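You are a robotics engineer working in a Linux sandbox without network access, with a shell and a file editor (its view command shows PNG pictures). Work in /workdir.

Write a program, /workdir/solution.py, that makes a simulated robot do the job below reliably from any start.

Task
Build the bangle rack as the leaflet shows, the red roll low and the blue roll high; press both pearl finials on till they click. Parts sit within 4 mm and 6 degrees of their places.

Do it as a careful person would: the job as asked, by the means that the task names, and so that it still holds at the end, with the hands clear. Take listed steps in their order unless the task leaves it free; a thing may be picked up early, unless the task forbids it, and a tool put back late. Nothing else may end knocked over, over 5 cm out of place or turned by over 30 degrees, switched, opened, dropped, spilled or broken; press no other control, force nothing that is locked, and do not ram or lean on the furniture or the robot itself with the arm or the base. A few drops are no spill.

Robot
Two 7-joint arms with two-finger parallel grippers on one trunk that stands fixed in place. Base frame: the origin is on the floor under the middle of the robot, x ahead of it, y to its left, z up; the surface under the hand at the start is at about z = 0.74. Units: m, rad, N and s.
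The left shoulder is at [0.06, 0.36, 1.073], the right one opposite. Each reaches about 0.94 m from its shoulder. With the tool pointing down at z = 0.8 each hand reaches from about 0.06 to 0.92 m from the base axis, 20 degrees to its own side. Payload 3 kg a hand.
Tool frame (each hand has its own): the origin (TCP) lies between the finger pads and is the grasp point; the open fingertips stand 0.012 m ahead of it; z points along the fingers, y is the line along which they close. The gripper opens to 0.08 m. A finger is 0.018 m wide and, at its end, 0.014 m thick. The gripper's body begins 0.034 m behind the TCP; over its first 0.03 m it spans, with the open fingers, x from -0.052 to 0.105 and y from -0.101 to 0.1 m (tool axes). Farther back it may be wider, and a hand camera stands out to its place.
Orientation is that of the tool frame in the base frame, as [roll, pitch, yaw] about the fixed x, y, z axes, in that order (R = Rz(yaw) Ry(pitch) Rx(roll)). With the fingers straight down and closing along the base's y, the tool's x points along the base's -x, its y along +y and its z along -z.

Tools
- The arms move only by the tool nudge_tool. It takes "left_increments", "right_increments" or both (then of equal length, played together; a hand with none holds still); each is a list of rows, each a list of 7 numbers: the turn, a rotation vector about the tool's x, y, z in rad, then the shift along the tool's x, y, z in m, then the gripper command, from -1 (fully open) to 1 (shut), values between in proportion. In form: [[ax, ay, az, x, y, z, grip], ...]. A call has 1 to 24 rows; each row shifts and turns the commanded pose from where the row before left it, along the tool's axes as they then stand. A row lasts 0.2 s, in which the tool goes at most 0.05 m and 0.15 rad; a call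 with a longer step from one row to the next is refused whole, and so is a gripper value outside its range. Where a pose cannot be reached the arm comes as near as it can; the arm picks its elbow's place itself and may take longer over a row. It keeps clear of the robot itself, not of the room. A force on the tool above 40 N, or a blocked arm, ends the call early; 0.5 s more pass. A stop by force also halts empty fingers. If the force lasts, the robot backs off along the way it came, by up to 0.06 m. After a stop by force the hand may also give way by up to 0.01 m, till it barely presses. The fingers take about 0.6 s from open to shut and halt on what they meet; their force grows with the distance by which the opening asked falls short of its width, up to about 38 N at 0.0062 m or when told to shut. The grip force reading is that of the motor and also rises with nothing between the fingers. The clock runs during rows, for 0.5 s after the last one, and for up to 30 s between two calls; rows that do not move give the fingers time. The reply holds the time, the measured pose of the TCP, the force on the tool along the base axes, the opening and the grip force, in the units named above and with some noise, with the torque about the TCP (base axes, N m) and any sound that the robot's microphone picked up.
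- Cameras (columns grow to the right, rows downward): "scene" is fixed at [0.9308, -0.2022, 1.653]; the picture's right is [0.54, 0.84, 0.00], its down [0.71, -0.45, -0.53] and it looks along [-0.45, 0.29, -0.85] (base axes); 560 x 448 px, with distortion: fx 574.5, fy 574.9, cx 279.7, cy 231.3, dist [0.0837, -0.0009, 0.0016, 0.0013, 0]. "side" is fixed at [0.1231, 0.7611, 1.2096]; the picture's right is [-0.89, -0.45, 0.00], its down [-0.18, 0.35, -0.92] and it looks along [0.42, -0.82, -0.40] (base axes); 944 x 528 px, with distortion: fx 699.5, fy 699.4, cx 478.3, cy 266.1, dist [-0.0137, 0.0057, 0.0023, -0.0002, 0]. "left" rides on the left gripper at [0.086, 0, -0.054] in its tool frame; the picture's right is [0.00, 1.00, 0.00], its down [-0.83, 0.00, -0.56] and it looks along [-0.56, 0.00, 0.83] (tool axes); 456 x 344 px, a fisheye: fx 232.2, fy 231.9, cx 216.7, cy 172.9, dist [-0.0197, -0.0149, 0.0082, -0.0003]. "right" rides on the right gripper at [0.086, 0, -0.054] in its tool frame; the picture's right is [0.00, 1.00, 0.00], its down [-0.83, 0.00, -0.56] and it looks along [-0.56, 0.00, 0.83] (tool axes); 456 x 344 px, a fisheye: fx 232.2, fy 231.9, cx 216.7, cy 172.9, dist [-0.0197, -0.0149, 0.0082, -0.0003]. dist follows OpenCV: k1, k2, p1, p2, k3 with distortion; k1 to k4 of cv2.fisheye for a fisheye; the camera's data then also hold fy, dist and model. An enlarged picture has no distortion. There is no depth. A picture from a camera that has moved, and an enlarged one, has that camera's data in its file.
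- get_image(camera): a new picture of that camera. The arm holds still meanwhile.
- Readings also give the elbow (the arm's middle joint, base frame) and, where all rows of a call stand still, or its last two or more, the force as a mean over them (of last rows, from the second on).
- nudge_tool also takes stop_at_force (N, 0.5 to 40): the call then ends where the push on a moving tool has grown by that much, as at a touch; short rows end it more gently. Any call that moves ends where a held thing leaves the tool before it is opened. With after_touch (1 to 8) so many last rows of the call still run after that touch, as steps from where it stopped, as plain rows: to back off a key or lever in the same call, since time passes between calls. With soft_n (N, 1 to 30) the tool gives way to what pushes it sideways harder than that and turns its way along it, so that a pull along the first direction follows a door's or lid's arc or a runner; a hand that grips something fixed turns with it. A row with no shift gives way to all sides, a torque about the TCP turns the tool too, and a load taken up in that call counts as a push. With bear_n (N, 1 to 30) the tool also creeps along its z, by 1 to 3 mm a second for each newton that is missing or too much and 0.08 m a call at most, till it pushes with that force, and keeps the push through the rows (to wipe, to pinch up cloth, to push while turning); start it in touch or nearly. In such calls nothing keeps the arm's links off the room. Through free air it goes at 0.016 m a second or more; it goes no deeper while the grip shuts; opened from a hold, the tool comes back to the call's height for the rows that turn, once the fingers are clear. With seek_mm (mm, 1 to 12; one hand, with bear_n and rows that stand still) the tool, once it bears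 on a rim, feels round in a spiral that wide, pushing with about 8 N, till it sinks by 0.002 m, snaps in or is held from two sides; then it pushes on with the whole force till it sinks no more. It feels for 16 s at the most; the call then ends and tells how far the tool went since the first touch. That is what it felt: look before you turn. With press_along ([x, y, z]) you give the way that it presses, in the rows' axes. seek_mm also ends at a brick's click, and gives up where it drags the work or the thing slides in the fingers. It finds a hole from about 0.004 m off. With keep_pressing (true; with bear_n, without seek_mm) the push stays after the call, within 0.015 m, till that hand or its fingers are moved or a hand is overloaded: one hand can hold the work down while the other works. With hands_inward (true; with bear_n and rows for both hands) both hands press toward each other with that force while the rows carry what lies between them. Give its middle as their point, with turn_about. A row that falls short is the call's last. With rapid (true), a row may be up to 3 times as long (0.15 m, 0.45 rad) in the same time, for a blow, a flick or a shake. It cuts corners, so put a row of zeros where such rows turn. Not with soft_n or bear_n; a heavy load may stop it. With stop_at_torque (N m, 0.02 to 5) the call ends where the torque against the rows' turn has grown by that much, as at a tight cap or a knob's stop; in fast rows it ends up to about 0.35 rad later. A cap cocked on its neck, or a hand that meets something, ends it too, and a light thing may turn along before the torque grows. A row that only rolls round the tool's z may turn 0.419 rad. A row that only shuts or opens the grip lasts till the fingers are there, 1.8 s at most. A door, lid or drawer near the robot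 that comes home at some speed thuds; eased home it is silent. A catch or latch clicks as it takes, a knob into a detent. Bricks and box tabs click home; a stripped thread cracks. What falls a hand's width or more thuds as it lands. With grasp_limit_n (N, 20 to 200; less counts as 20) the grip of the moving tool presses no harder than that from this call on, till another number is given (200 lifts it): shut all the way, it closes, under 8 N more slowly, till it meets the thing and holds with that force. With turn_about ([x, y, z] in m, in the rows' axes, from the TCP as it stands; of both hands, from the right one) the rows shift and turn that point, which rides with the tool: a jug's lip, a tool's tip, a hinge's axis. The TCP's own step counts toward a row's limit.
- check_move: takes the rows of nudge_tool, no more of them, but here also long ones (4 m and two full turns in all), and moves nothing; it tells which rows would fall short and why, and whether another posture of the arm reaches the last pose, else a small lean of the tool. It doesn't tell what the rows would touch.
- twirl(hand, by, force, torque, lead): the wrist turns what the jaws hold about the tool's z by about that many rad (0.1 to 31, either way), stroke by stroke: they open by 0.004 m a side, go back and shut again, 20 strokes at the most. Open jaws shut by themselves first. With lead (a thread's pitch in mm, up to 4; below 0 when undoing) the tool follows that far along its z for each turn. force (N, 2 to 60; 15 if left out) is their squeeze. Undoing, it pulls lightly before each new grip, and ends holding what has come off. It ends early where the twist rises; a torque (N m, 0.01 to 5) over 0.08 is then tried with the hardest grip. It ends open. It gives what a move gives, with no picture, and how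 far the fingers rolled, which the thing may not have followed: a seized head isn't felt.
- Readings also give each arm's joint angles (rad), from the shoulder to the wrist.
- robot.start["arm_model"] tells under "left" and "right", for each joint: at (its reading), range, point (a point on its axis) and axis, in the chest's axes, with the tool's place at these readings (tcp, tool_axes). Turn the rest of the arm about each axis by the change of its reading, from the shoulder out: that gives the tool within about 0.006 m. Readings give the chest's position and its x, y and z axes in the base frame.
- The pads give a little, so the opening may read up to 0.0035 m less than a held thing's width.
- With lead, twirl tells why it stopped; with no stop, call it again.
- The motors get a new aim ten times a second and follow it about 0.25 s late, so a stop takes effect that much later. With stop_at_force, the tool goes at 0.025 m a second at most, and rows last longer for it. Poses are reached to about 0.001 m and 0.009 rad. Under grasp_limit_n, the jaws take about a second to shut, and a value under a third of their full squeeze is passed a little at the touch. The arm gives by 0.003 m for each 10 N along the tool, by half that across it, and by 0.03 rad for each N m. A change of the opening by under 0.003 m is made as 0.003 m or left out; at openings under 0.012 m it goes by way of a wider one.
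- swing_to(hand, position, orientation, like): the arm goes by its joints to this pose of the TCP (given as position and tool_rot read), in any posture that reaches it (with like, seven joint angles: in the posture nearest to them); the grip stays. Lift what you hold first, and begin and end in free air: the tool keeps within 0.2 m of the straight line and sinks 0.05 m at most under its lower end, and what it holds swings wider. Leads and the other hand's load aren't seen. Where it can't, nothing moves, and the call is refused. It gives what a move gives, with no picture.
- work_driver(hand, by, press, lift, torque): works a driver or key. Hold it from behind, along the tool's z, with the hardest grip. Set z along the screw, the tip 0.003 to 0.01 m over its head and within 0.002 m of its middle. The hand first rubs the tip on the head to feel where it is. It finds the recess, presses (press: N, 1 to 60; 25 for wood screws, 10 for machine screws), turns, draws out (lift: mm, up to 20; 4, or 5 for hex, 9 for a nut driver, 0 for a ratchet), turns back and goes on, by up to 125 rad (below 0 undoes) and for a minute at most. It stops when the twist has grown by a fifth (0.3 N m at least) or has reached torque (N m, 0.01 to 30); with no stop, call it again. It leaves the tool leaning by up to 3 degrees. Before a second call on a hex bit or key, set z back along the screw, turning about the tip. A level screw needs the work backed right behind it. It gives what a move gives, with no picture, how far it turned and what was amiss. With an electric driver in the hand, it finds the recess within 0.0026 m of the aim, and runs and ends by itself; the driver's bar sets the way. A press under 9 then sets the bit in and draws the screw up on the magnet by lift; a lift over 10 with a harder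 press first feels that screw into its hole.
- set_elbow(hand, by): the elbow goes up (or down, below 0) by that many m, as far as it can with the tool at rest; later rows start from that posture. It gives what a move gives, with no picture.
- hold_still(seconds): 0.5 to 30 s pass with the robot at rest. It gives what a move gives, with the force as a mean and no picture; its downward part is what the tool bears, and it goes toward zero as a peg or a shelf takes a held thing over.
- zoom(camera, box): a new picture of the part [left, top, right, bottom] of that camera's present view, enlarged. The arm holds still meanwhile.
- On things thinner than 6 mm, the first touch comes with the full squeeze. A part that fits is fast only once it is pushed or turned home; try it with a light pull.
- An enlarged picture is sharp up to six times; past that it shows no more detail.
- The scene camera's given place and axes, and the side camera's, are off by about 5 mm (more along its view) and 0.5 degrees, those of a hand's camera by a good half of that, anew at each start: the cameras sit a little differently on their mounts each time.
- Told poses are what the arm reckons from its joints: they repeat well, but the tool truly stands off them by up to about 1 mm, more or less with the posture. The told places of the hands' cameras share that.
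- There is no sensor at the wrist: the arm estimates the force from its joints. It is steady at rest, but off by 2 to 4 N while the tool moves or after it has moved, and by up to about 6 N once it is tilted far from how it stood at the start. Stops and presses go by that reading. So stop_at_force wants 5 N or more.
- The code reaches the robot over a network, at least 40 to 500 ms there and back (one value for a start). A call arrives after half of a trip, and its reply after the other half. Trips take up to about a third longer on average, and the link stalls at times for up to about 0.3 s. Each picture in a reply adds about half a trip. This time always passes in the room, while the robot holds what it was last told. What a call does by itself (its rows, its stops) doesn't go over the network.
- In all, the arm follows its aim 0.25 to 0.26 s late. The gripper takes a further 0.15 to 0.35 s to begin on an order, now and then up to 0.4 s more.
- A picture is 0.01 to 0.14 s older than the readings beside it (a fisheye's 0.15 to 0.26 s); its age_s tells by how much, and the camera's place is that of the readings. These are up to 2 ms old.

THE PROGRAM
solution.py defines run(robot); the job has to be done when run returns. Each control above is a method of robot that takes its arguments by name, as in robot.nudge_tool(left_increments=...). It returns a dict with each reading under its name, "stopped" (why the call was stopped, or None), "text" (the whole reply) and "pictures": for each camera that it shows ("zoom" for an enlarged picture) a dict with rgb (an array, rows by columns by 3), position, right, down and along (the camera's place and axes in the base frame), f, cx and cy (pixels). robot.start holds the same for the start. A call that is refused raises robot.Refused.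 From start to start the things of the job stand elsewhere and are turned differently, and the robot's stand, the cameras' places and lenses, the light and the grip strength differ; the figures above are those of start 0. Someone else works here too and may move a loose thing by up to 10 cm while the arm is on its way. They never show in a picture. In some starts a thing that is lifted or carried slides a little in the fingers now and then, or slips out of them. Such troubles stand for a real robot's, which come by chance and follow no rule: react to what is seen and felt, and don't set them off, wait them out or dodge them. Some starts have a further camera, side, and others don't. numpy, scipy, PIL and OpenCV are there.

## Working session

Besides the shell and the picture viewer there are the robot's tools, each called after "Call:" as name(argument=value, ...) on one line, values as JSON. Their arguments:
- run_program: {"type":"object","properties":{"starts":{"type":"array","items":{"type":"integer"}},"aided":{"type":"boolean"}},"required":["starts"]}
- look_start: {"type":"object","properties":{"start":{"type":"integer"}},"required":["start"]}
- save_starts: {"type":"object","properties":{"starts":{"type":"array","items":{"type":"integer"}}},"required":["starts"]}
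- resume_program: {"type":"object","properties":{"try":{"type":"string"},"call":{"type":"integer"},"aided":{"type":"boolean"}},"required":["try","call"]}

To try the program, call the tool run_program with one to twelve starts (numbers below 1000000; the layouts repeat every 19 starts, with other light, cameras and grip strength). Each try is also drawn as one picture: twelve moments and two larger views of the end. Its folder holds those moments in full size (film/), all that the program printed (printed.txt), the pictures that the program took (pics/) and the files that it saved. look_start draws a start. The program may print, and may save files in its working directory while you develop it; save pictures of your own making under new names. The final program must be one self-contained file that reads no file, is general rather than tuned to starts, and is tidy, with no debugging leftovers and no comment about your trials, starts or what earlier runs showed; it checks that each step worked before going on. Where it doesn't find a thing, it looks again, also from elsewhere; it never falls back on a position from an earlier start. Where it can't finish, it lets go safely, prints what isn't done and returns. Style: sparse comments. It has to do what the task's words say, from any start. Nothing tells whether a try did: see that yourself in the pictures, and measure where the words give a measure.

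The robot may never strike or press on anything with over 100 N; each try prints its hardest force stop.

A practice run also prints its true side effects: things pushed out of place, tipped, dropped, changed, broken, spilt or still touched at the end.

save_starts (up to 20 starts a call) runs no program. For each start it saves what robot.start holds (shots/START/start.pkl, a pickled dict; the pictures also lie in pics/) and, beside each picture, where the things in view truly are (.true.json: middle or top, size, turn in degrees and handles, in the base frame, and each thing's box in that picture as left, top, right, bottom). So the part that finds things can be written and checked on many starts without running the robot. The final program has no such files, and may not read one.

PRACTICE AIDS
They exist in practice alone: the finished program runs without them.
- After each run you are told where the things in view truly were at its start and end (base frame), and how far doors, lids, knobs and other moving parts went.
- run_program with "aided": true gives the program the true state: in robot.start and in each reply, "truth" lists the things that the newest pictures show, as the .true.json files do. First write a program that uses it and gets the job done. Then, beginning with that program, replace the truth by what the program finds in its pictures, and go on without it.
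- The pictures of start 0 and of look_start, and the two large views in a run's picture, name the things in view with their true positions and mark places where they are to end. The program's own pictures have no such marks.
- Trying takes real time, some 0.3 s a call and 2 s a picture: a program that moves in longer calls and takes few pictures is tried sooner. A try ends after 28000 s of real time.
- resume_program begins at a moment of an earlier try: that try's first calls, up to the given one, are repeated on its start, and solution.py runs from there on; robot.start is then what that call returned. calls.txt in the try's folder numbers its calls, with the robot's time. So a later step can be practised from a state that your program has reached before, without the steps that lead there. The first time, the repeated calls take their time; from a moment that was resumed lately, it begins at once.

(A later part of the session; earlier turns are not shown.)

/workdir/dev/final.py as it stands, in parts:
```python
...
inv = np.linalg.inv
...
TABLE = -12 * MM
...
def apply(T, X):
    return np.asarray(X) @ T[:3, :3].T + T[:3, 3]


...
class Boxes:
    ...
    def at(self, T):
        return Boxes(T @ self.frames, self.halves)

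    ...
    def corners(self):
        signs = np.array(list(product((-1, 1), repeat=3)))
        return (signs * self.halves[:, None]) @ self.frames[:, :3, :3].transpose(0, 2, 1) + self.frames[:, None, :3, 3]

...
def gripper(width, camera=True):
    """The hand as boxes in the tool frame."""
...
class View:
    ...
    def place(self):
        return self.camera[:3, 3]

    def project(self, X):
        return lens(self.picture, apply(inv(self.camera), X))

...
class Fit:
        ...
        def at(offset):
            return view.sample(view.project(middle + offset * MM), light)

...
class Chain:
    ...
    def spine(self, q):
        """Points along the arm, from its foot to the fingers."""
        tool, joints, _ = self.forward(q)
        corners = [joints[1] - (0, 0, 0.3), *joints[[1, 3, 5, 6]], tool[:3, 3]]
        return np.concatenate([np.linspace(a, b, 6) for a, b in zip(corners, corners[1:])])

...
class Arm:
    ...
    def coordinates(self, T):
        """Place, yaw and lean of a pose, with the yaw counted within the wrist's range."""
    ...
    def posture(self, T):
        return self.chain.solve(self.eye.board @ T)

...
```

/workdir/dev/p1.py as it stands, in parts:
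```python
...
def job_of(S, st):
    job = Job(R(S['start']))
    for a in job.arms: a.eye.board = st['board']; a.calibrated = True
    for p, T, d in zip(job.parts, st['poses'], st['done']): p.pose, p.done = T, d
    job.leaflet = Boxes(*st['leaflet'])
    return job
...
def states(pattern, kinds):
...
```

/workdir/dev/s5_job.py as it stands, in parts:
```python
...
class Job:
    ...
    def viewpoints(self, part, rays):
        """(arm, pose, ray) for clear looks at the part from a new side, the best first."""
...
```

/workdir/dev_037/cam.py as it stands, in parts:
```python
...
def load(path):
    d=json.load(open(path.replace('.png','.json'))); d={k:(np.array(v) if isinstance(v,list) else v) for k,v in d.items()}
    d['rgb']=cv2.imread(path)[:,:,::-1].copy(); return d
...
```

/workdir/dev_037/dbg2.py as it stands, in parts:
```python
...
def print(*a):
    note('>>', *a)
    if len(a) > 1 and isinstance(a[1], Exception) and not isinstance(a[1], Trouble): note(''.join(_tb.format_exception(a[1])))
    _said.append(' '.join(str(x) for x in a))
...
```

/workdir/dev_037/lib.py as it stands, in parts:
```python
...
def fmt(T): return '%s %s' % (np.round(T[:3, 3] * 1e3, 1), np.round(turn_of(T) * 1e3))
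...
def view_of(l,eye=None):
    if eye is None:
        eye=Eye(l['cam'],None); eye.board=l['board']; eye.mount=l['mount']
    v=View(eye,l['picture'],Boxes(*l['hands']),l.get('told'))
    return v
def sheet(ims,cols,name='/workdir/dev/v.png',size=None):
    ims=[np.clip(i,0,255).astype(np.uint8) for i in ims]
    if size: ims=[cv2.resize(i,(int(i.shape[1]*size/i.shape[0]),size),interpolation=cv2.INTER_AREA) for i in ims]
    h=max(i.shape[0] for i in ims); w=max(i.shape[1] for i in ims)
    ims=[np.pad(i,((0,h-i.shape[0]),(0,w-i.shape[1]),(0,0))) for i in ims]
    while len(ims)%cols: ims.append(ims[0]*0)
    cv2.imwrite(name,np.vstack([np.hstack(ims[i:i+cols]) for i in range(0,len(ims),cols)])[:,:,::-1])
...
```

```bash
cd /workdir/runs; sed -n 128,147p 045_start2023/notes.txt | cut -c1-260; sed -n 505,530p 045_start2023/calls.txt | cut -c1-260; ls 045_start2023 045_start2023/film; cat ../dev/dbg2.py
```

```text
#476 t752 bring [ -22.9 -367.6  -10. ] [ -516. -1927.  1927.]
#478 t753 check_hold tie rail L100 sh 0.13 est [ -30.  -379.5   14.4] err [ 1.  -0.5 -0.6] yaw -30.0 tilt 90 tool [ -29.1 -379.7   27.3] F [ 2.7 -1.1 -2.2] w 0.0266 grip [  2.3 -13.7  12.7]
#480 t757 touch True tool [ -28.8 -379.6    2.8] F [ 1.4 -1.2 -3.6]
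#487 follow_board L101 sh 0.96 moved [ 0.  0. -0.] [ 0.  0. -0.]
#496 t782 study True tie rail L103 sh 0.86 est [ -29.8 -379.6   -9.5] err [ 0.2 -0.6  0.5] yaw -30.0 tilt 90 off 472.1
#496 take tie rail right c11.36 hand [ -29.7 -379.5    3.8   -0.5   -0.     0.4] w0.044 to [ -53. -458.] t90
#502 t793 confirm tie rail L104 sh 0.96 est [ -29.4 -379.3   -9.9] err [ 0.6 -0.3  0.1] yaw -30.0 tilt 90
#504 t797 touch False tool [ -29.4 -379.5    3.2] F [ 0.6 -2.4 -1.3]
#508 t801 check_hold tie rail L105 sh 0.68 est [ -29.3 -379.6   20.7] err [0.7 0.4 0.7] yaw -30.0 tilt 90 tool [ -29.3 -379.8   33.9] F [ 1.8 -2.5 -1.2] w 0.0266 grip [-5.  14.2 12.2]
#509 t803 bring [ -52.9 -457.6  -10. ] [ -516. -1927.  1927.]
#511 t804 check_hold tie rail L106 sh 0.69 est [ -59.9 -469.7   14.9] err [ 1.1  0.3 -0.1] yaw -30.0 tilt 90 tool [ -60.  -469.9   28. ] F [ 1.5 -1.3 -1.3] w 0.0266 grip [-5.1 14.3 12.1]
#513 t808 touch True tool [ -60.  -469.3    3.3] F [ 1.1 -1.2 -0.7]
#520 follow_board L107 sh 0.97 moved [ 0.  0. -0.] [ 0.  0. -0.]
   #522 nudge_tool ['stopped in row 2 (right hand): the force on the tool passed its limit at 40 N (the readings are from after the stop); the commanded pose is now the measured one']
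>> trouble: the right hand was stopped: stopped in row 2 (right hand): the force on the tool passed its limit at 40 N (the readings are from after the stop); the commanded pose is now the measured one
#523 t824 recover 
#526 follow_board L108 sh 0.97 moved [ 0.  0. -0.] [ 0.  0. -0.]
   #528 nudge_tool ['stopped in row 2 (right hand): the force on the tool passed its limit at 40 N (the readings are from after the stop); the commanded pose is now the measured one']
>> trouble: the right hand was stopped: stopped in row 2 (right hand): the force on the tool passed its limit at 40 N (the readings are from after the stop); the commanded pose is now the measured one
#529 t833 recover 
505 798.6 s nudge_tool
506 799.6 s nudge_tool
507 800.7 s hold_still
508 800.8 s zoom
509 802.8 s nudge_tool
510 803.8 s hold_still
511 804.2 s zoom
512 807.3 s nudge_tool
513 808.5 s nudge_tool
514 809.7 s nudge_tool
515 810.7 s nudge_tool
516 812.7 s nudge_tool
517 813.9 s nudge_tool
518 816.8 s swing_to
519 817.9 s hold_still
520 818.0 s get_image
521 821.9 s swing_to
522 822.9 s nudge_tool
523 823.7 s nudge_tool
524 826.8 s swing_to
525 827.9 s hold_still
526 828.0 s get_image
527 831.2 s swing_to
528 832.1 s nudge_tool
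529 832.9 s nudge_tool
530 836.7 s swing_to
045_start2023:
calls.txt
film
film.png
log.pkl
notes.txt
pics
printed.txt
solution.py
states.pkl

045_start2023/film:
00_0s.png
01_36s.png
02_63s.png
03_107s.png
04_153s.png
05_213s.png
06_267s.png
07_372s.png
08_524s.png
09_682s.png
10_763s.png
11_865s.png
import traceback as _tb
_J = {}
def _truth_err(part):
    job = _J['job']; tr = job.rig.robot.truth
    if not tr or part.pose is None or 'P' not in _J: return ''
    key = {End: 'rack end', Rail: 'tie rail', BangleRoll: 'bangle roll', Finial: 'pearl finial'}[type(part)]
    c = apply(part.pose, {End: (0.005, 0, 0.0705), Rail: (0, 0, 0.014)}.get(type(part), (0, 0, 0)))
    ts = [(np.array(t['centre']) - _J['P'], t) for t in tr if t['name'] == key]
    if not ts: return 'est %s no truth' % np.round(c * 1e3, 1)
    p, t = min(ts, key=lambda x: norm(x[0] - c))
    return 'est %s err %s yaw %s tilt %s' % (np.round(c * 1e3, 1), np.round((c - p) * 1e3, 1), t['yaw'], t['tilt'])
def _wrap(cls, name, after):
    f = getattr(cls, name)
    def g(self, *a, **k):
        t0 = _time.process_time()
        r = f(self, *a, **k)
        s = after(self, r, *a)
        dt = _time.process_time() - t0
        if s is not None: note('#%d t%.0f %s %s%s' % (_J['job'].rig.robot.n, _J['job'].rig.state['t'], name, s, ' cpu%.1f' % dt if dt > 1.5 else ''))
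        return r
    setattr(cls, name, g)
def _p(part): return '%s L%d sh %.2f %s' % (part.name, len(LOG) - 1, _J.get('sh', -1), _truth_err(part)) if 'job' in _J else None
def _plan(p): return None if p is None else '%s c%.2f hand %s w%.3f to %s t%.0f' % (p.arm.name, p.cost, np.round(p.arm.coordinates(p.hand) * [1e3, 1e3, 1e3, 1, 1, 1], 1), p.opening, np.round(p.goal[:2, 3] * 1e3), np.degrees(np.arccos(p.goal[2, 2].clip(-1, 1))))
def _hold(job):
    a, part = job.held
    return '%s tool %s F %s w %.4f grip %s' % (_p(part), np.round(a.tool[:3, 3] * 1e3, 1), a.force, a.width, np.round(job.grip[:3, 3] * 1e3, 1))
_wrap(Job, 'spot', lambda s, r, part, *a: '%s %s' % (r, _p(part)))
_wrap(Job, 'study', lambda s, r, part, *a: None if isinstance(part, Finial) else '%s %s off %.1f' % (r, _p(part), part.off(part.goals) * 1e3))
_wrap(Job, 'study_finial', lambda s, r, part: '%s %s hole %s' % (r, _p(part), None if part.pose is None else np.round(np.degrees(part.tilt))))
_take = Job.take
def _take2(self, part, plan):
    note('#%d take %s %s' % (self.rig.robot.n, part.name, _plan(plan))); return _take(self, part, plan)
Job.take = _take2
_wrap(Job, 'clear_ahead', lambda s, r: '')
_wrap(Job, 'check_hold', lambda s, r: _hold(s))
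_wrap(Arm, 'touch', lambda s, r, *a: '%s tool %s F %s' % (r, np.round(s.tool[:3, 3] * 1e3, 1), s.force))
_wrap(Job, 'seen_goal', lambda s, r, goal: 'L%d sh %.2f shift %s' % (len(LOG) - 1, _J.get('sh', -1), np.round((r[:3, 3] - goal[:3, 3]) * 1e3, 1)))
_wrap(Job, 'build', lambda s, r, part: '%s done %s' % (part.name, part.done))
_wrap(Job, 'mount', lambda s, r, part: 'done %s' % part.done)
_wrap(Job, 'in_the_way', lambda s, r, part: str([p.name for p in r]))
_wrap(Arm, 'easy_way', lambda s, r, *a: None if r else 'False held %s' % bool(_J['job'].held))
_wrap(Job, 'recover', lambda s, r: '')
_wrap(Job, 'inspect', lambda s, r: str([p.done for p in s.parts]))
_wrap(Job, 'confirm', lambda s, r, arm, part: _p(part))
_wrap(Job, 'press_on', lambda s, r, *a: '')
_wrap(Job, 'bring', lambda s, r, *a: fmt(r))
_wrap(Arm, 'push', lambda s, r, T, f: '%s tool %s F %s' % (r, np.round(s.tool[:3, 3] * 1e3, 1), s.force) if f > 10 else None)
_wrap(Arm, 'calibrate', lambda s, r: '%s sh %.2f board %s' % (s.name, _J.get('sh', -1), fmt(pose(-_J.get('P', np.zeros(3))) @ s.eye.board)))
_wrap(Arm, 'seek', lambda s, r, *a: 'tool %s' % np.round(s.tool[:3, 3] * 1e3, 1))
_fh = find_hole
def find_hole(sg, b):
    r = _fh(sg, b); p, miss = meeting(sg)
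    note('      hole n%d tilt %.0f dark %.3f h %.1f miss %.1f' % (len(sg), np.degrees(np.arccos(-r[0][2])), r[1], (p[2] - surface_at(p)) * 1e3, miss * 1e3)); return r
_init = Job.__init__
def _init2(self, robot):
    _init(self, robot); _J['job'] = self
    for t in robot.truth or []:
        if t['name'] == 'rack plinth': _J['P'] = np.array(t['centre']) - [0, 0, 0.011]
Job.__init__ = _init2
_pic2 = Rig.picture
def _pic3(self, eye, box=None):
    v = _pic2(self, eye, box)
    job = _J['job']
    LOG[-1].update(parts=[(p.name, None if p.pose is None else p.pose.copy()) for p in job.parts], P=_J.get('P'), fixed=(job.obstacles(*job.parts).frames, job.obstacles(*job.parts).halves), leaflet=(job.leaflet.frames, job.leaflet.halves), done=[p.done for p in job.parts], held=job.held and job.parts.index(job.held[1]), grip=getattr(job, 'grip', None))
    note_elbow(self)
    return v
Rig.picture = _pic3
def note_elbow(rig):
    for a in rig.arms:
        e = a.read('elbow')
        if abs(e[1]) > 0.53: note('ELBOW', a.name, e, a.read('joint angles'))
_print = print
_said = []
def print(*a):
    note('>>', *a)
    if len(a) > 1 and isinstance(a[1], Exception) and not isinstance(a[1], Trouble): note(''.join(_tb.format_exception(a[1])))
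    _said.append(' '.join(str(x) for x in a))
_run = run
def run(robot):
    np.set_printoptions(suppress=True, linewidth=200)
    try: _run(Spy(robot))
    except Exception: note(_tb.format_exc()); _print(_tb.format_exc()[-500:])
    finally:
        import resource; note('maxrss', resource.getrusage(0).ru_maxrss // 1000, 'cpu', round(_time.process_time()))
        save_notes(); save_log()
        _print(' | '.join(s[:70] for s in _said if not s.startswith('done'))[-400:])
_wrap(Job, 'sweep', lambda s, r, part: '%s %s' % (r, _p(part)))
_fi = Fit.__init__
def _fi2(self, *a, **k):
    _fi(self, *a, **k); _J['sh'] = self.share
Fit.__init__ = _fi2
_fb = Job.follow_board
def _fb2(self):
    before = [a.eye.board.copy() for a in self.arms]
    n = len(LOG)
    _fb(self)
    if len(LOG) > n:
        note('#%d follow_board L%d sh %.2f moved %s' % (self.rig.robot.n, len(LOG) - 1, _J.get('sh', -1), fmt(inv(before[0]) @ self.arms[0].eye.board)))
Job.follow_board = _fb2
_mb = match_board
def match_board(*a):
    r = _mb(*a); note('   match_board %.2f %s' % (r[0], fmt(r[1]))); return r
```

```bash
cd /workdir/dev; cat p1.py; cat lib.py; grep -n -A12 'ROOM' s1_geom.py | head -50; grep -n -B1 -A14 'def gripper' s1_geom.py
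```

```text
from lib import *
class R:
    def __init__(s, start): s.start = start
def job_of(S, st):
    job = Job(R(S['start']))
    for a in job.arms: a.eye.board = st['board']; a.calibrated = True
    for p, T, d in zip(job.parts, st['poses'], st['done']): p.pose, p.done = T, d
    job.leaflet = Boxes(*st['leaflet'])
    return job
def desc(p):
    c = p.middle * 1e3
    return 'c %s tilt %.0f long-slope %.0f' % (np.round(c), np.degrees(np.arccos(np.clip(p.pose[2, 2], -1, 1))), np.degrees(np.arcsin(p.pose[2, 0])))
def pl(p): return None if p is None else '%s c%.1f tilt %.2f w%.0f to %s t%.0f' % (p.arm.name, p.cost, tilt_of(p.hand), p.opening * 1e3, np.round(p.goal[:3, 3] * 1e3), np.degrees(np.arccos(p.goal[2, 2].clip(-1, 1))))
def states(pattern, kinds):
    for f in sorted(glob.glob(f'/workdir/runs/{pattern}/states.pkl')):
        S = pickle.load(open(f, 'rb')); last = None
        for i, st in enumerate(S['states']):
            if st['k'] not in kinds: continue
            T = st['poses'][st['k']]
            if last is not None and np.abs(T - last).max() < 0.01: continue
            last = T
            yield f.split('/')[3], i, S, st
if __name__ == '__main__':
    for name, i, S, st in states(sys.argv[1], eval(sys.argv[2])):
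        job = job_of(S, st); p = job.parts[st['k']]
        if p.off(p.homes + p.goals) < 0.02: continue
        t0 = time.time()
        b = job.plan_build(p)
        a = None if b else job.plan_aside(p)
        print(name, i, desc(p), '| build', pl(b), '| aside', pl(a), '%.0fs' % (time.time() - t0), flush=True)
import pickle,json,time,glob,sys
for _f in ['/workdir/dev/'+n+'.py' for n in 's1_geom s2_see s2b_find s3_arm s4_parts s5_job'.split()]: exec(compile(open(_f).read(),_f,'exec'))
np.set_printoptions(suppress=True,linewidth=200)
def fmt(T): return '%s %s' % (np.round(T[:3, 3] * 1e3, 1), np.round(turn_of(T) * 1e3))
def log_of(run): return pickle.load(open(glob.glob(f'/workdir/runs/{run}*/log.pkl')[0],'rb'))
def view_of(l,eye=None):
    if eye is None:
        eye=Eye(l['cam'],None); eye.board=l['board']; eye.mount=l['mount']
    v=View(eye,l['picture'],Boxes(*l['hands']),l.get('told'))
    return v
def sheet(ims,cols,name='/workdir/dev/v.png',size=None):
    ims=[np.clip(i,0,255).astype(np.uint8) for i in ims]
    if size: ims=[cv2.resize(i,(int(i.shape[1]*size/i.shape[0]),size),interpolation=cv2.INTER_AREA) for i in ims]
    h=max(i.shape[0] for i in ims); w=max(i.shape[1] for i in ims)
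    ims=[np.pad(i,((0,h-i.shape[0]),(0,w-i.shape[1]),(0,0))) for i in ims]
    while len(ims)%cols: ims.append(ims[0]*0)
    cv2.imwrite(name,np.vstack([np.hstack(ims[i:i+cols]) for i in range(0,len(ims),cols)])[:,:,::-1])
def draw(v,items,up=1):
    im=cv2.resize(v.rgb.astype(np.uint8),None,fx=up,fy=up,interpolation=cv2.INTER_CUBIC)
    for sh,T in items:
        eye=apply(inv(T),v.place); P=sh.outline(eye)[0]; P=P[sh.visible(eye)]
        for q in v.project(apply(T,P)):
            if abs(q).max()<3000: cv2.circle(im,tuple(np.round(((q+0.5)*up-0.5)*16).astype(int)),16,(0,255,0),-1,cv2.LINE_AA,4)
    return im
class FakeRobot:
    def __init__(s,n): s.start=pickle.load(open(f'/workdir/shots/{n}/start.pkl','rb'))
def truth_of(n): return json.load(open(glob.glob(f'/workdir/shots/{n}/**/*scene.true.json',recursive=True)[0]))
def load(run,s): return pickle.load(open(f'/workdir/runs/{run}_start{s}/log.pkl','rb'))
347:ROOM = Boxes.of((-600, 600, -900, 900, -60, TABLE / MM), (-600, 600, -900, WALL_Y / MM, -60, 900))
348-
349-
350-def gripper(width, camera=True):
351-    """The hand as boxes in the tool frame."""
352-    w = width / MM / 2
353-    fingers = [span for s in (1, -1) for span in
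354-               ((-9, 9, s * w, s * (w + 14), -8, 12), (-10, 10, s * (w + 3), s * (w + 20), -16, -7),
355-                (-10.5, 10.5, s * (w + 6), s * (w + 27), -36, -15))]
356-    mount = [(66, 106, -20, 20, -85, -34), (20, 80, -10, 10, -112, -62)] if camera else []
357-    return Boxes.of(*fingers, (-32, 32, -101, 101, -105, -34), (-53, -20, -24, 24, -90, -34),
358-                    (-55, 55, -55, 55, -290, -105), *mount)
349-
350:def gripper(width, camera=True):
351-    """The hand as boxes in the tool frame."""
352-    w = width / MM / 2
353-    fingers = [span for s in (1, -1) for span in
354-               ((-9, 9, s * w, s * (w + 14), -8, 12), (-10, 10, s * (w + 3), s * (w + 20), -16, -7),
355-                (-10.5, 10.5, s * (w + 6), s * (w + 27), -36, -15))]
356-    mount = [(66, 106, -20, 20, -85, -34), (20, 80, -10, 10, -112, -62)] if camera else []
357-    return Boxes.of(*fingers, (-32, 32, -101, 101, -105, -34), (-53, -20, -24, 24, -90, -34),
358-                    (-55, 55, -55, 55, -290, -105), *mount)
```

View /workdir/runs/045_start2023/film.png

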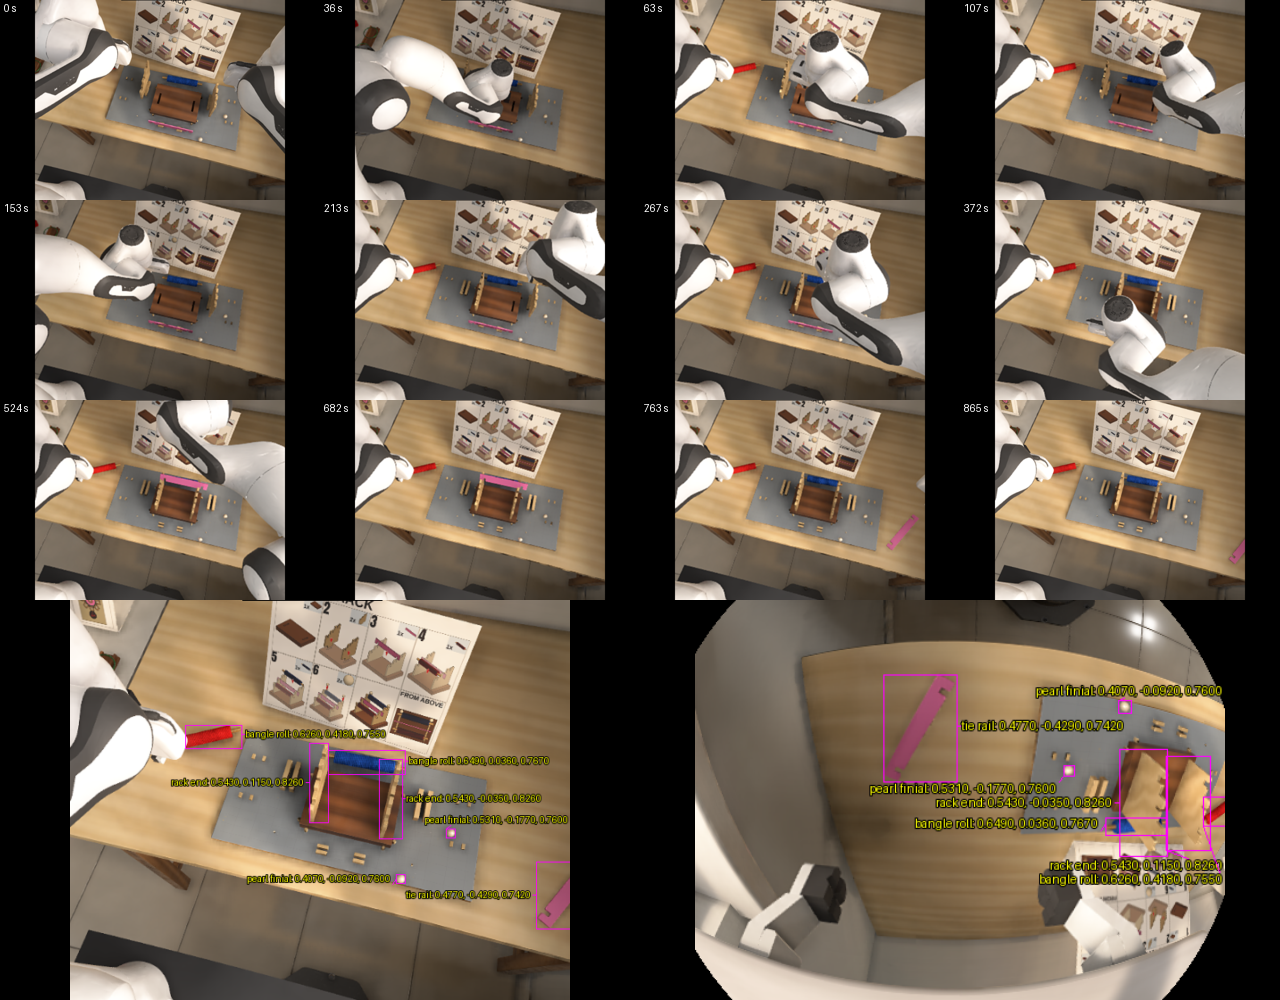

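```bash
cd /workdir/dev; cat > p5.py <<'E'
from p1 import *
S=pickle.load(open('/workdir/runs/045_start2023/states.pkl','rb')); st=S['states'][-1]
L=load('045',2023)
l=L[107]
st=dict(st); st['poses']=[T for _,T in l['parts']]
job=job_of(S,st)
for a in job.arms:
    a.eye.board=l['arms'][a.name][3]; a.eye.mount=l['arms'][a.name][4]; a.aim=a.eye.board@l['arms'][a.name][0]
job.arms[0].parked=True
print(fmt(job.arms[1].eye.board))
for arm,T,ray in islice(job.viewpoints(job.rail,[]),0,3):
    print(arm.name, arm.coordinates(T), ray)
    c=gripper(0.08).at(T).corners().reshape(-1,3); print(c.min(0),c.max(0))
    q=arm.posture(T); print(q); print(apply(inv(arm.eye.board),arm.chain.spine(q))[::3].round(3))
E
python3 p5.py; grep -n WALL_Y s*.py
```

```text
[537.8  40.  752.1] [ 0. -0. -1.]
right [-0.13377079 -0.51484722  0.14793431  0.52359878  0.          0.        ] [ 0.53833002  0.31080498 -0.78332691]
[-0.23556948 -0.61831579  0.13593431] [-0.05555798 -0.41137866  0.43793431]
[-0.32352216 -0.21936219  0.          2.84178255  0.00017167  0.51903233 -0.84546716]
[[-0.477 -0.401  0.021]
 [-0.477 -0.401  0.201]
 [-0.477 -0.401  0.321]
 [-0.47  -0.403  0.517]
 [-0.466 -0.404  0.647]
 [-0.317 -0.454  0.472]
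 [-0.217 -0.487  0.355]
 [-0.167 -0.504  0.291]
 [-0.134 -0.515  0.248]
 [-0.134 -0.515  0.188]]
right [-0.14303992 -0.49420387  0.14793431  0.26179939  0.          0.        ] [ 0.60042912  0.1608845  -0.78332691]
[-0.25060443 -0.60004459  0.13593431] [-0.07567895 -0.38836316  0.43793431]
[-0.2755338  -0.26452453  0.          2.88764433  0.00016481  0.51830798 -0.53567159]
[[-0.477 -0.401  0.021]
 [-0.477 -0.401  0.201]
 [-0.477 -0.401  0.321]
 [-0.479 -0.4    0.517]
 [-0.48  -0.4    0.648]
 [-0.329 -0.442  0.472]
 [-0.228 -0.471  0.355]
 [-0.177 -0.485  0.291]
 [-0.143 -0.494  0.248]
 [-0.143 -0.494  0.188]]
right [-0.11947461 -0.53238814  0.14793431  0.78539816  0.          0.        ] [ 0.43954462  0.43954462 -0.78332691]
[-0.21351982 -0.62643334  0.13593431] [-0.02542941 -0.43834294  0.43793431]
[-0.35528047 -0.16399572  0.          2.78204265  0.00017797  0.52342771 -1.1390321 ]
[[-0.477 -0.401  0.021]
 [-0.477 -0.401  0.201]
 [-0.477 -0.401  0.321]
 [-0.46  -0.407  0.516]
 [-0.449 -0.411  0.646]
 [-0.301 -0.466  0.471]
 [-0.202 -0.502  0.355]
 [-0.152 -0.52   0.291]
 [-0.119 -0.532  0.248]
 [-0.119 -0.532  0.188]]
s1_geom.py:24:TABLE_FRONT, WALL_Y = -0.2, -0.65
s1_geom.py:347:ROOM = Boxes.of((-600, 600, -900, 900, -60, TABLE / MM), (-600, 600, -900, WALL_Y / MM, -60, 900))
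s5_job.py:69:    if apart < 0.245 or apply(inv(arm.eye.board), spine)[:, 1].min() < WALL_Y + 0.08:
```

```bash
cd /workdir/dev; cat > p6.py <<'E'
from lib import *
ims=[]
for run,s,i in (('045',2023,103),('045',2023,106),('045',2023,107)):
    L=load(run,s); l=L[i]; v=view_of(l)
    print(l['cam'], v.rgb.shape)
L=load('045',2023)
for i,l in enumerate(L):
    if l['picture']['rgb'].shape[:2]==(344,456) and l['cam']=='right':
        v=view_of(l); 
        if v.place[1]<-0.2:
            print(i, v.place)
            im=v.rgb.astype(np.uint8).copy(); im=cv2.resize(im,None,fx=2,fy=2)
            for y,c in ((-0.55,(255,0,0)),(-0.6,(0,255,0)),(-0.65,(0,0,255))):
                for q in v.project(np.array([[x,y,TABLE] for x in np.arange(-0.2,0.4,0.02)])):
                    cv2.circle(im,tuple(np.round(q*2).astype(int)),2,c,-1)
            ims.append(im)
sheet(ims[:2],2)
E
python3 p6.py
```

```text
right (456, 456, 3)
right (456, 456, 3)
right (344, 456, 3)
16 [-0.06770488 -0.31156166  0.33115013]
```

View /workdir/dev/v.png

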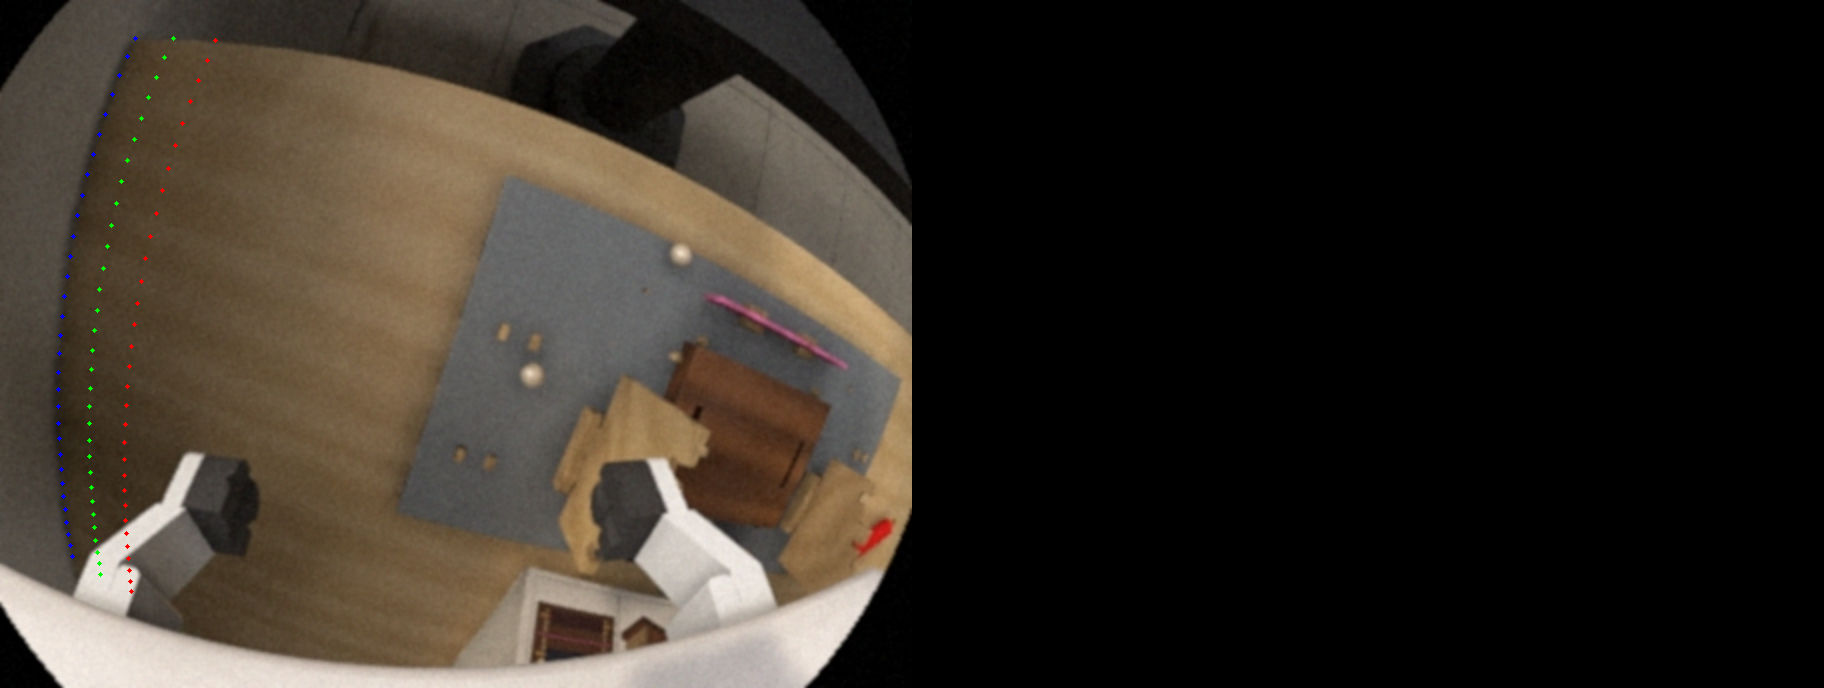

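```bash
cd /workdir; cat > solution.py <<'E'
import numpy as np
def run(robot):
    def show(s):
        print({k: v for k, v in s.items() if k.startswith('right_') or k == 'stopped'})
    show(robot.start)
    robot.get_image(camera='right')
    for i in range(4):
        r = robot.nudge_tool(right_increments=[[0, 0, 0, 0, 0, 0.02, -1]], stop_at_force=15)
        show(r)
        print([l for l in r['text'].splitlines() if 'allow' in l])
        if r['stopped']: break
    robot.get_image(camera='right')
E
python3 -c "
import pickle
S=pickle.load(open('/workdir/runs/045_start2023/states.pkl','rb'))
print(S['start']['arm_model']['right']['range'])"
```

```text
[[-2.86234, 2.86234], [-1.72788, 1.72788], [-2.86234, 2.86234], [0.10472, 3.03687], [-2.86234, 2.86234], [-0.57596, 3.12414], [-3.64774, 2.07694]]
```

Call:
resume_program(try="045_start2023", call=521, aided=true)

```text
start 2023: the program ran to its end; ended at 823 s after 3 calls; force stops 1, the hardest at 40 N; side effects: none; picture: runs/046_start2023/film.png
truly, at the start (base frame, m): rack end middle [0.583, 0.19, 0.822], turned -90.0 degrees; rack end middle [0.573, -0.11, 0.822], turned 90.0 degrees; tie rail middle [0.428, 0.04, 0.766], turned -90.0 degrees; bangle roll middle [0.626, 0.418, 0.755], turned -61.0 degrees; bangle roll middle [0.649, 0.036, 0.767], turned -88.0 degrees; pearl finial middle [0.407, -0.092, 0.76], turned -138.0 degrees; pearl finial middle [0.531, -0.177, 0.76], turned 15.0 degrees; rack plinth middle [0.538, 0.04, 0.763], turned -90.0 degrees; grey work board middle [0.538, 0.04, 0.755], turned -90.0 degrees
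truly, at the end (base frame, m): rack end middle [0.543, 0.115, 0.826], turned -90.0 degrees; rack end middle [0.543, -0.035, 0.826], turned -90.0 degrees; tie rail middle [0.477, -0.429, 0.742], turned -30.0 degrees; bangle roll middle [0.626, 0.418, 0.755], turned -61.0 degrees; bangle roll middle [0.649, 0.036, 0.767], turned -88.0 degrees; pearl finial middle [0.407, -0.092, 0.76], turned -138.0 degrees; pearl finial middle [0.531, -0.177, 0.76], turned 15.0 degrees
{'stopped': None, 'right_position': [0.4035, -0.4743, 1.0013], 'right_tool_rot': [3.14, 0.004, -2.618], 'right_contact_force': [0.5, -0.3, -1.6], 'right_wrist_torque': [-0.06, -0.05, 0.03], 'right_width': 0.0797, 'right_gripper_force': 0.0, 'right_joint angles': [-0.304, -0.483, -0.019, 2.749, -0.007, 0.874, -0.84], 'right_elbow': [-0.011, -0.3401, 1.391]}
{'stopped': 'stopped in row 1 (right hand): the force on the tool passed its limit at 40 N (the readings are from after the stop); the commanded pose is now the measured one', 'right_position': [0.4036, -0.474, 0.9951], 'right_tool_rot': [-3.14, 0.003, -2.619], 'right_contact_force': [1.0, -0.8, -0.9], 'right_wrist_torque': [0.01, 0.01, 0.14], 'right_width': 0.0797, 'right_gripper_force': 0.0, 'right_joint angles': [-0.302, -0.473, -0.019, 2.759, -0.009, 0.852, -0.836], 'right_elbow': [-0.008, -0.3409, 1.3919]}
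["right joints allow a turn about the tool's z of: [3.665, -3.665]"]
```

```bash
cd /workdir/dev; ls ../runs/046_start2023/ ../runs/046_start2023/pics ../runs/046_start2023/film | tail -30; python3 - <<'E'
import cv2,glob,numpy as np
f=sorted(glob.glob('/workdir/runs/046_start2023/pics/*right.png'))[-1]
a=cv2.resize(cv2.imread(f),None,fx=2,fy=2)
b=cv2.imread('/workdir/start0/pics/000_side.png')
b=np.pad(b,((0,a.shape[0]-b.shape[0]),(0,0),(0,0)))
cv2.imwrite('v.png',np.hstack([a,b]))
E
```

```text
../runs/046_start2023/:
calls.txt
film
film.png
pics
printed.txt
solution.py

../runs/046_start2023/film:
00_0s.png
01_42s.png
02_68s.png
03_113s.png
04_144s.png
05_200s.png
06_251s.png
07_353s.png
08_437s.png
09_612s.png
10_724s.png
11_823s.png

../runs/046_start2023/pics:
574_right.json
574_right.png
576_right.json
576_right.png
```

View /workdir/dev/v.png

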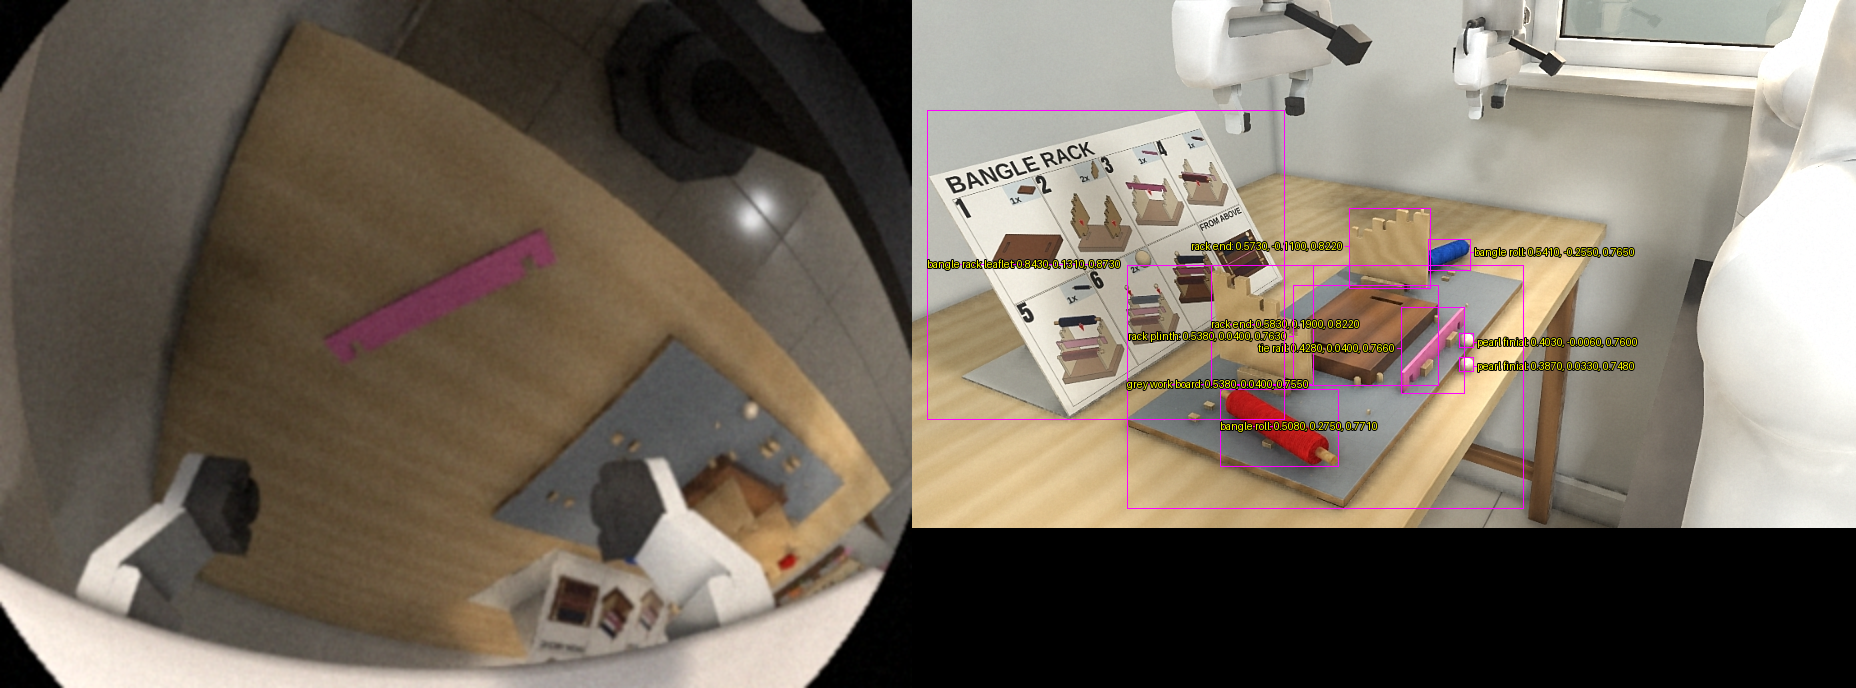

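```bash
cd /workdir/dev; cat > p7.py <<'E'
import json,numpy as np,cv2,glob
np.set_printoptions(suppress=True,precision=3)
c=json.load(open('/workdir/start0/pics/000_side.json')); print({k:v for k,v in c.items()})
P=np.array(c['position'])
def ray(u,v): return np.array(c['along'])+np.array(c['right'])*(u-c['cx'])/c['f']+np.array(c['down'])*(v-c['cy'])/c['f']
im=cv2.imread('/workdir/start0/pics/000_side.png')
cv2.imwrite('v.png',cv2.resize(im[0:160,560:900],None,fx=4,fy=4,interpolation=cv2.INTER_CUBIC))
for u,v in ((660,73),(840,88),(660,66),(840,77),(660,85),(840,105)):
    r=ray(u,v)
    print((u,v),[ (P+r*(y-P[1])/r[1]) for y in (-0.54,-0.57,-0.61)])
E
python3 p7.py
```

```text
{'position': [0.1231, 0.7611, 1.2096], 'right': [-0.8908, -0.4544, 0.0], 'down': [-0.1796, 0.352, -0.9186], 'along': [0.4174, -0.8183, -0.3952], 'f': 699.5, 'cx': 478.3, 'cy': 266.1, 'fy': 699.4, 'dist': [-0.0137, 0.0057, 0.0023, -0.0002, 0], 'model': 'radial', 'age_s': 0.12}
(660, 73) [array([ 0.42 , -0.54 ,  1.031]), array([ 0.427, -0.57 ,  1.027]), array([ 0.436, -0.61 ,  1.022])]
(840, 88) [array([ 0.126, -0.54 ,  1.026]), array([ 0.126, -0.57 ,  1.022]), array([ 0.126, -0.61 ,  1.016])]
(660, 66) [array([ 0.421, -0.54 ,  1.043]), array([ 0.428, -0.57 ,  1.04 ]), array([ 0.437, -0.61 ,  1.035])]
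(840, 77) [array([ 0.129, -0.54 ,  1.043]), array([ 0.129, -0.57 ,  1.039]), array([ 0.129, -0.61 ,  1.034])]
(660, 85) [array([ 0.418, -0.54 ,  1.01 ]), array([ 0.424, -0.57 ,  1.006]), array([ 0.433, -0.61 ,  1.   ])]
(840, 105) [array([ 0.121, -0.54 ,  0.999]), array([ 0.121, -0.57 ,  0.994]), array([ 0.121, -0.61 ,  0.988])]
```

View /workdir/dev/v.png

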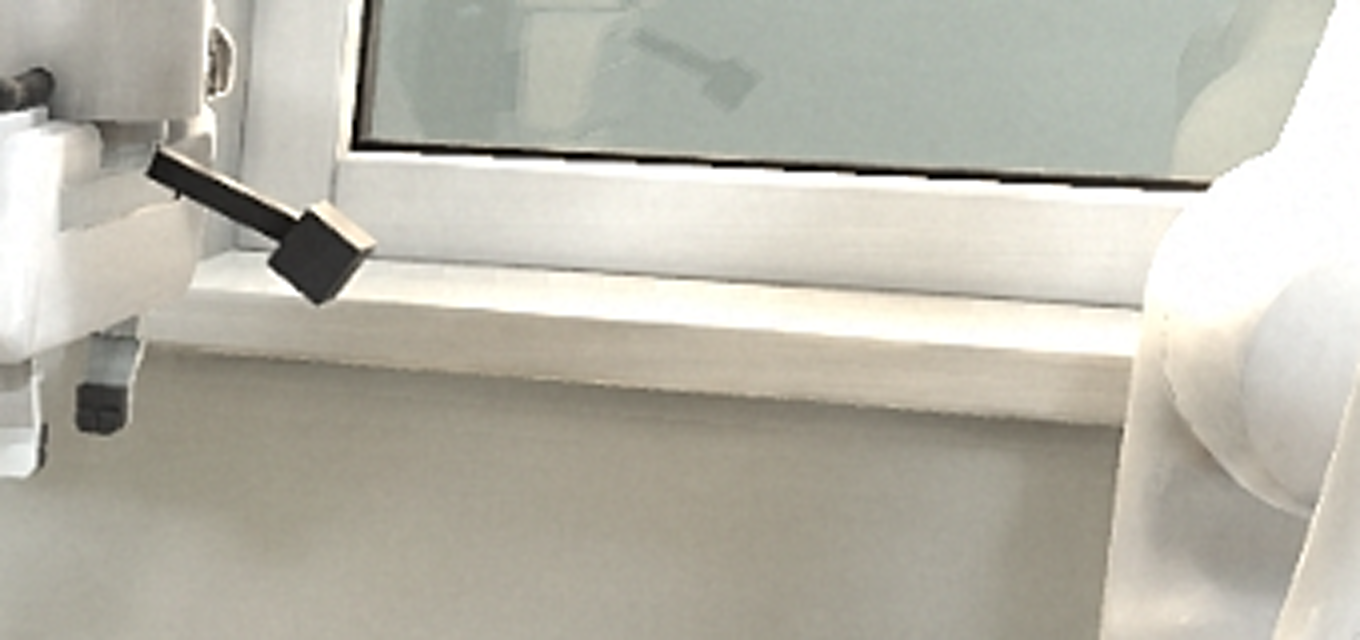

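```bash
cd /workdir/dev; sed -n 1,135p s1_geom.py; sed -n 335,349p s1_geom.py; python3 - <<'E'
import cv2,glob,numpy as np
fs=sorted(glob.glob('/workdir/shots/*/**/*side.png',recursive=True))
print(len(fs))
ims=[cv2.resize(cv2.imread(f),(400,224)) for f in fs[:16]]
while len(ims)%4: ims.append(ims[0]*0)
cv2.imwrite('v.png',np.vstack([np.hstack(ims[i:i+4]) for i in range(0,len(ims),4)]))
E
```

```text
"""Builds the bangle rack: ends into the plinth, tie rail, red roll, blue roll, two finials.

Places are kept in the board's frame: origin on the work board under the plinth's middle,
x away from the robot, y to its left, z up. Poses are 4 x 4 matrices.
"""
import copy
from itertools import islice, product

import cv2
import numpy as np
from scipy.ndimage import uniform_filter1d
from scipy.signal import fftconvolve
from scipy.spatial.transform import Rotation

MM = 1e-3
PI = np.pi
inv = np.linalg.inv
norm = np.linalg.norm

BOARD_HEIGHT = 0.752
TABLE = -12 * MM
PLINTH_TOP = 22 * MM
HOLDER_TOP = 17 * MM
TABLE_FRONT, WALL_Y = -0.2, -0.65
SLOT_Y = 75 * MM
TAB = 18 * MM
SEAT = PLINTH_TOP - TAB
PEG = np.array([60, 0, 141]) * MM
END_TOP = 133 * MM
RAIL_FLOOR = 99 * MM
RAIL_NOTCH = 14 * MM
ROLL_NOTCH = {'red': (-42 * MM, 78 * MM), 'blue': (42 * MM, 118 * MM)}
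ROLL_R, ROLL_HALF, AXLE_R, AXLE_HALF = 15 * MM, 68 * MM, 5 * MM, 91 * MM
RIBS_R = 14.6 * MM
PEARL_R, PEARL_FLAT = 9 * MM, 7 * MM
TIP = 12 * MM
HIGH = 0.25
APPROACH, SLANT = 0.03, 0.06
SAG = 0.02


class Trouble(Exception):
    pass


class OutOfReach(Trouble):
    pass


MISHAPS = Trouble, ArithmeticError, ValueError, cv2.error


# ---------------------------------------------------------------- geometry

def pose(p=(0, 0, 0), r=(0, 0, 0)):
    T = np.eye(4)
    T[:3, :3] = Rotation.from_rotvec(np.array(r, float)).as_matrix()
    T[:3, 3] = p
    return T


def pose6(x):
    return pose(x[:3], x[3:6])


def frame(axes, p):
    u, _, v = np.linalg.svd(np.array(axes, float).T)
    T = np.eye(4)
    T[:3, :3], T[:3, 3] = u @ v, p
    return T


def placed(x, y, z=0.0, yaw=0.0):
    return pose((x, y, z), (0, 0, yaw))


def raised(T, dz):
    return pose((0, 0, dz)) @ T


def turn_about(p, r):
    return pose(p, r) @ pose(np.negative(p))


def turn_of(T):
    return Rotation.from_matrix(T[:3, :3]).as_rotvec()


def apply(T, X):
    return np.asarray(X) @ T[:3, :3].T + T[:3, 3]


def unit(v):
    return v / np.maximum(norm(v, axis=-1, keepdims=True), 1e-12)


def wrap(a):
    return (a + PI) % (2 * PI) - PI


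def columns(rows):
    return [np.array(column) for column in zip(*rows)]


DOWN = pose(r=(0, PI, 0))


def hand_pose(p, yaw=0.0, lean=(0.0, 0.0)):
    """Fingers down, the camera looking along yaw; lean[1] < 0 points the fingers that way too."""
    return pose(p, (0, 0, yaw)) @ pose(r=(lean[0], lean[1], 0)) @ DOWN


def tilt_of(hand):
    return np.arccos(np.clip(-np.asarray(hand)[..., 2, 2], -1, 1))


class Boxes:
    """A set of oriented boxes."""

    def __init__(self, frames=(), halves=()):
        self.frames = np.array(frames, float).reshape(-1, 4, 4)
        self.halves = np.array(halves, float).reshape(-1, 3)

    @staticmethod
    def of(*spans):
        """From (x0, x1, y0, y1, z0, z1) in mm."""
        s = np.array(spans, float).reshape(-1, 3, 2) * MM
        return Boxes([pose(c) for c in s.mean(2)], np.abs(s[..., 1] - s[..., 0]) / 2)

    def __add__(self, other):
        return Boxes(np.concatenate([self.frames, other.frames]), np.concatenate([self.halves, other.halves]))

    def at(self, T):
        return Boxes(T @ self.frames, self.halves)

                         + [(95, 0), (95, 28), (-95, 28)], 2),
             Boxes.of((-95, 95, -2, 2, 14, 28), (-70.5, 70.5, -2, 2, 0, 16), (-95, -79.5, -2, 2, 0, 16),
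                      (79.5, 95, -2, 2, 0, 16)))
ROLL, PEARL = Roll(), Pearl()
FIXTURES = Boxes.of(*[span for s in (1, -1) for span in (
    (5, 75, s * 154.5, s * 166.5, 0, 18), (5, 75, s * 133.5, s * 145.5, 0, 18),
    (-120.5, -112.5, s * 28, s * 52, 0, 12), (-107.5, -99.5, s * 28, s * 52, 0, 12),
    *[(x - 5, x + 5, s * (y - 3), s * (y + 3), 0, 7) for x in (-30, 70) for y in (222, 248)],
    *[(x - 3.5, x + 3.5, s * (y - 3.5), s * (y + 3.5), 0, 14)
      for x, y in ((-74.5, 85), (74.5, 85), (-55, 104.5), (55, 104.5))],
    (-97, -93, s * 148, s * 152, 0, 5))])
LEAFLET = Boxes.of((-4, 30, -220, 220, -5, 335)).at(pose(r=(0, 0.62, 0))) + Boxes.of((0, 200, -215, 215, 0, 4))
ROOM = Boxes.of((-600, 600, -900, 900, -60, TABLE / MM), (-600, 600, -900, WALL_Y / MM, -60, 900))


99
```

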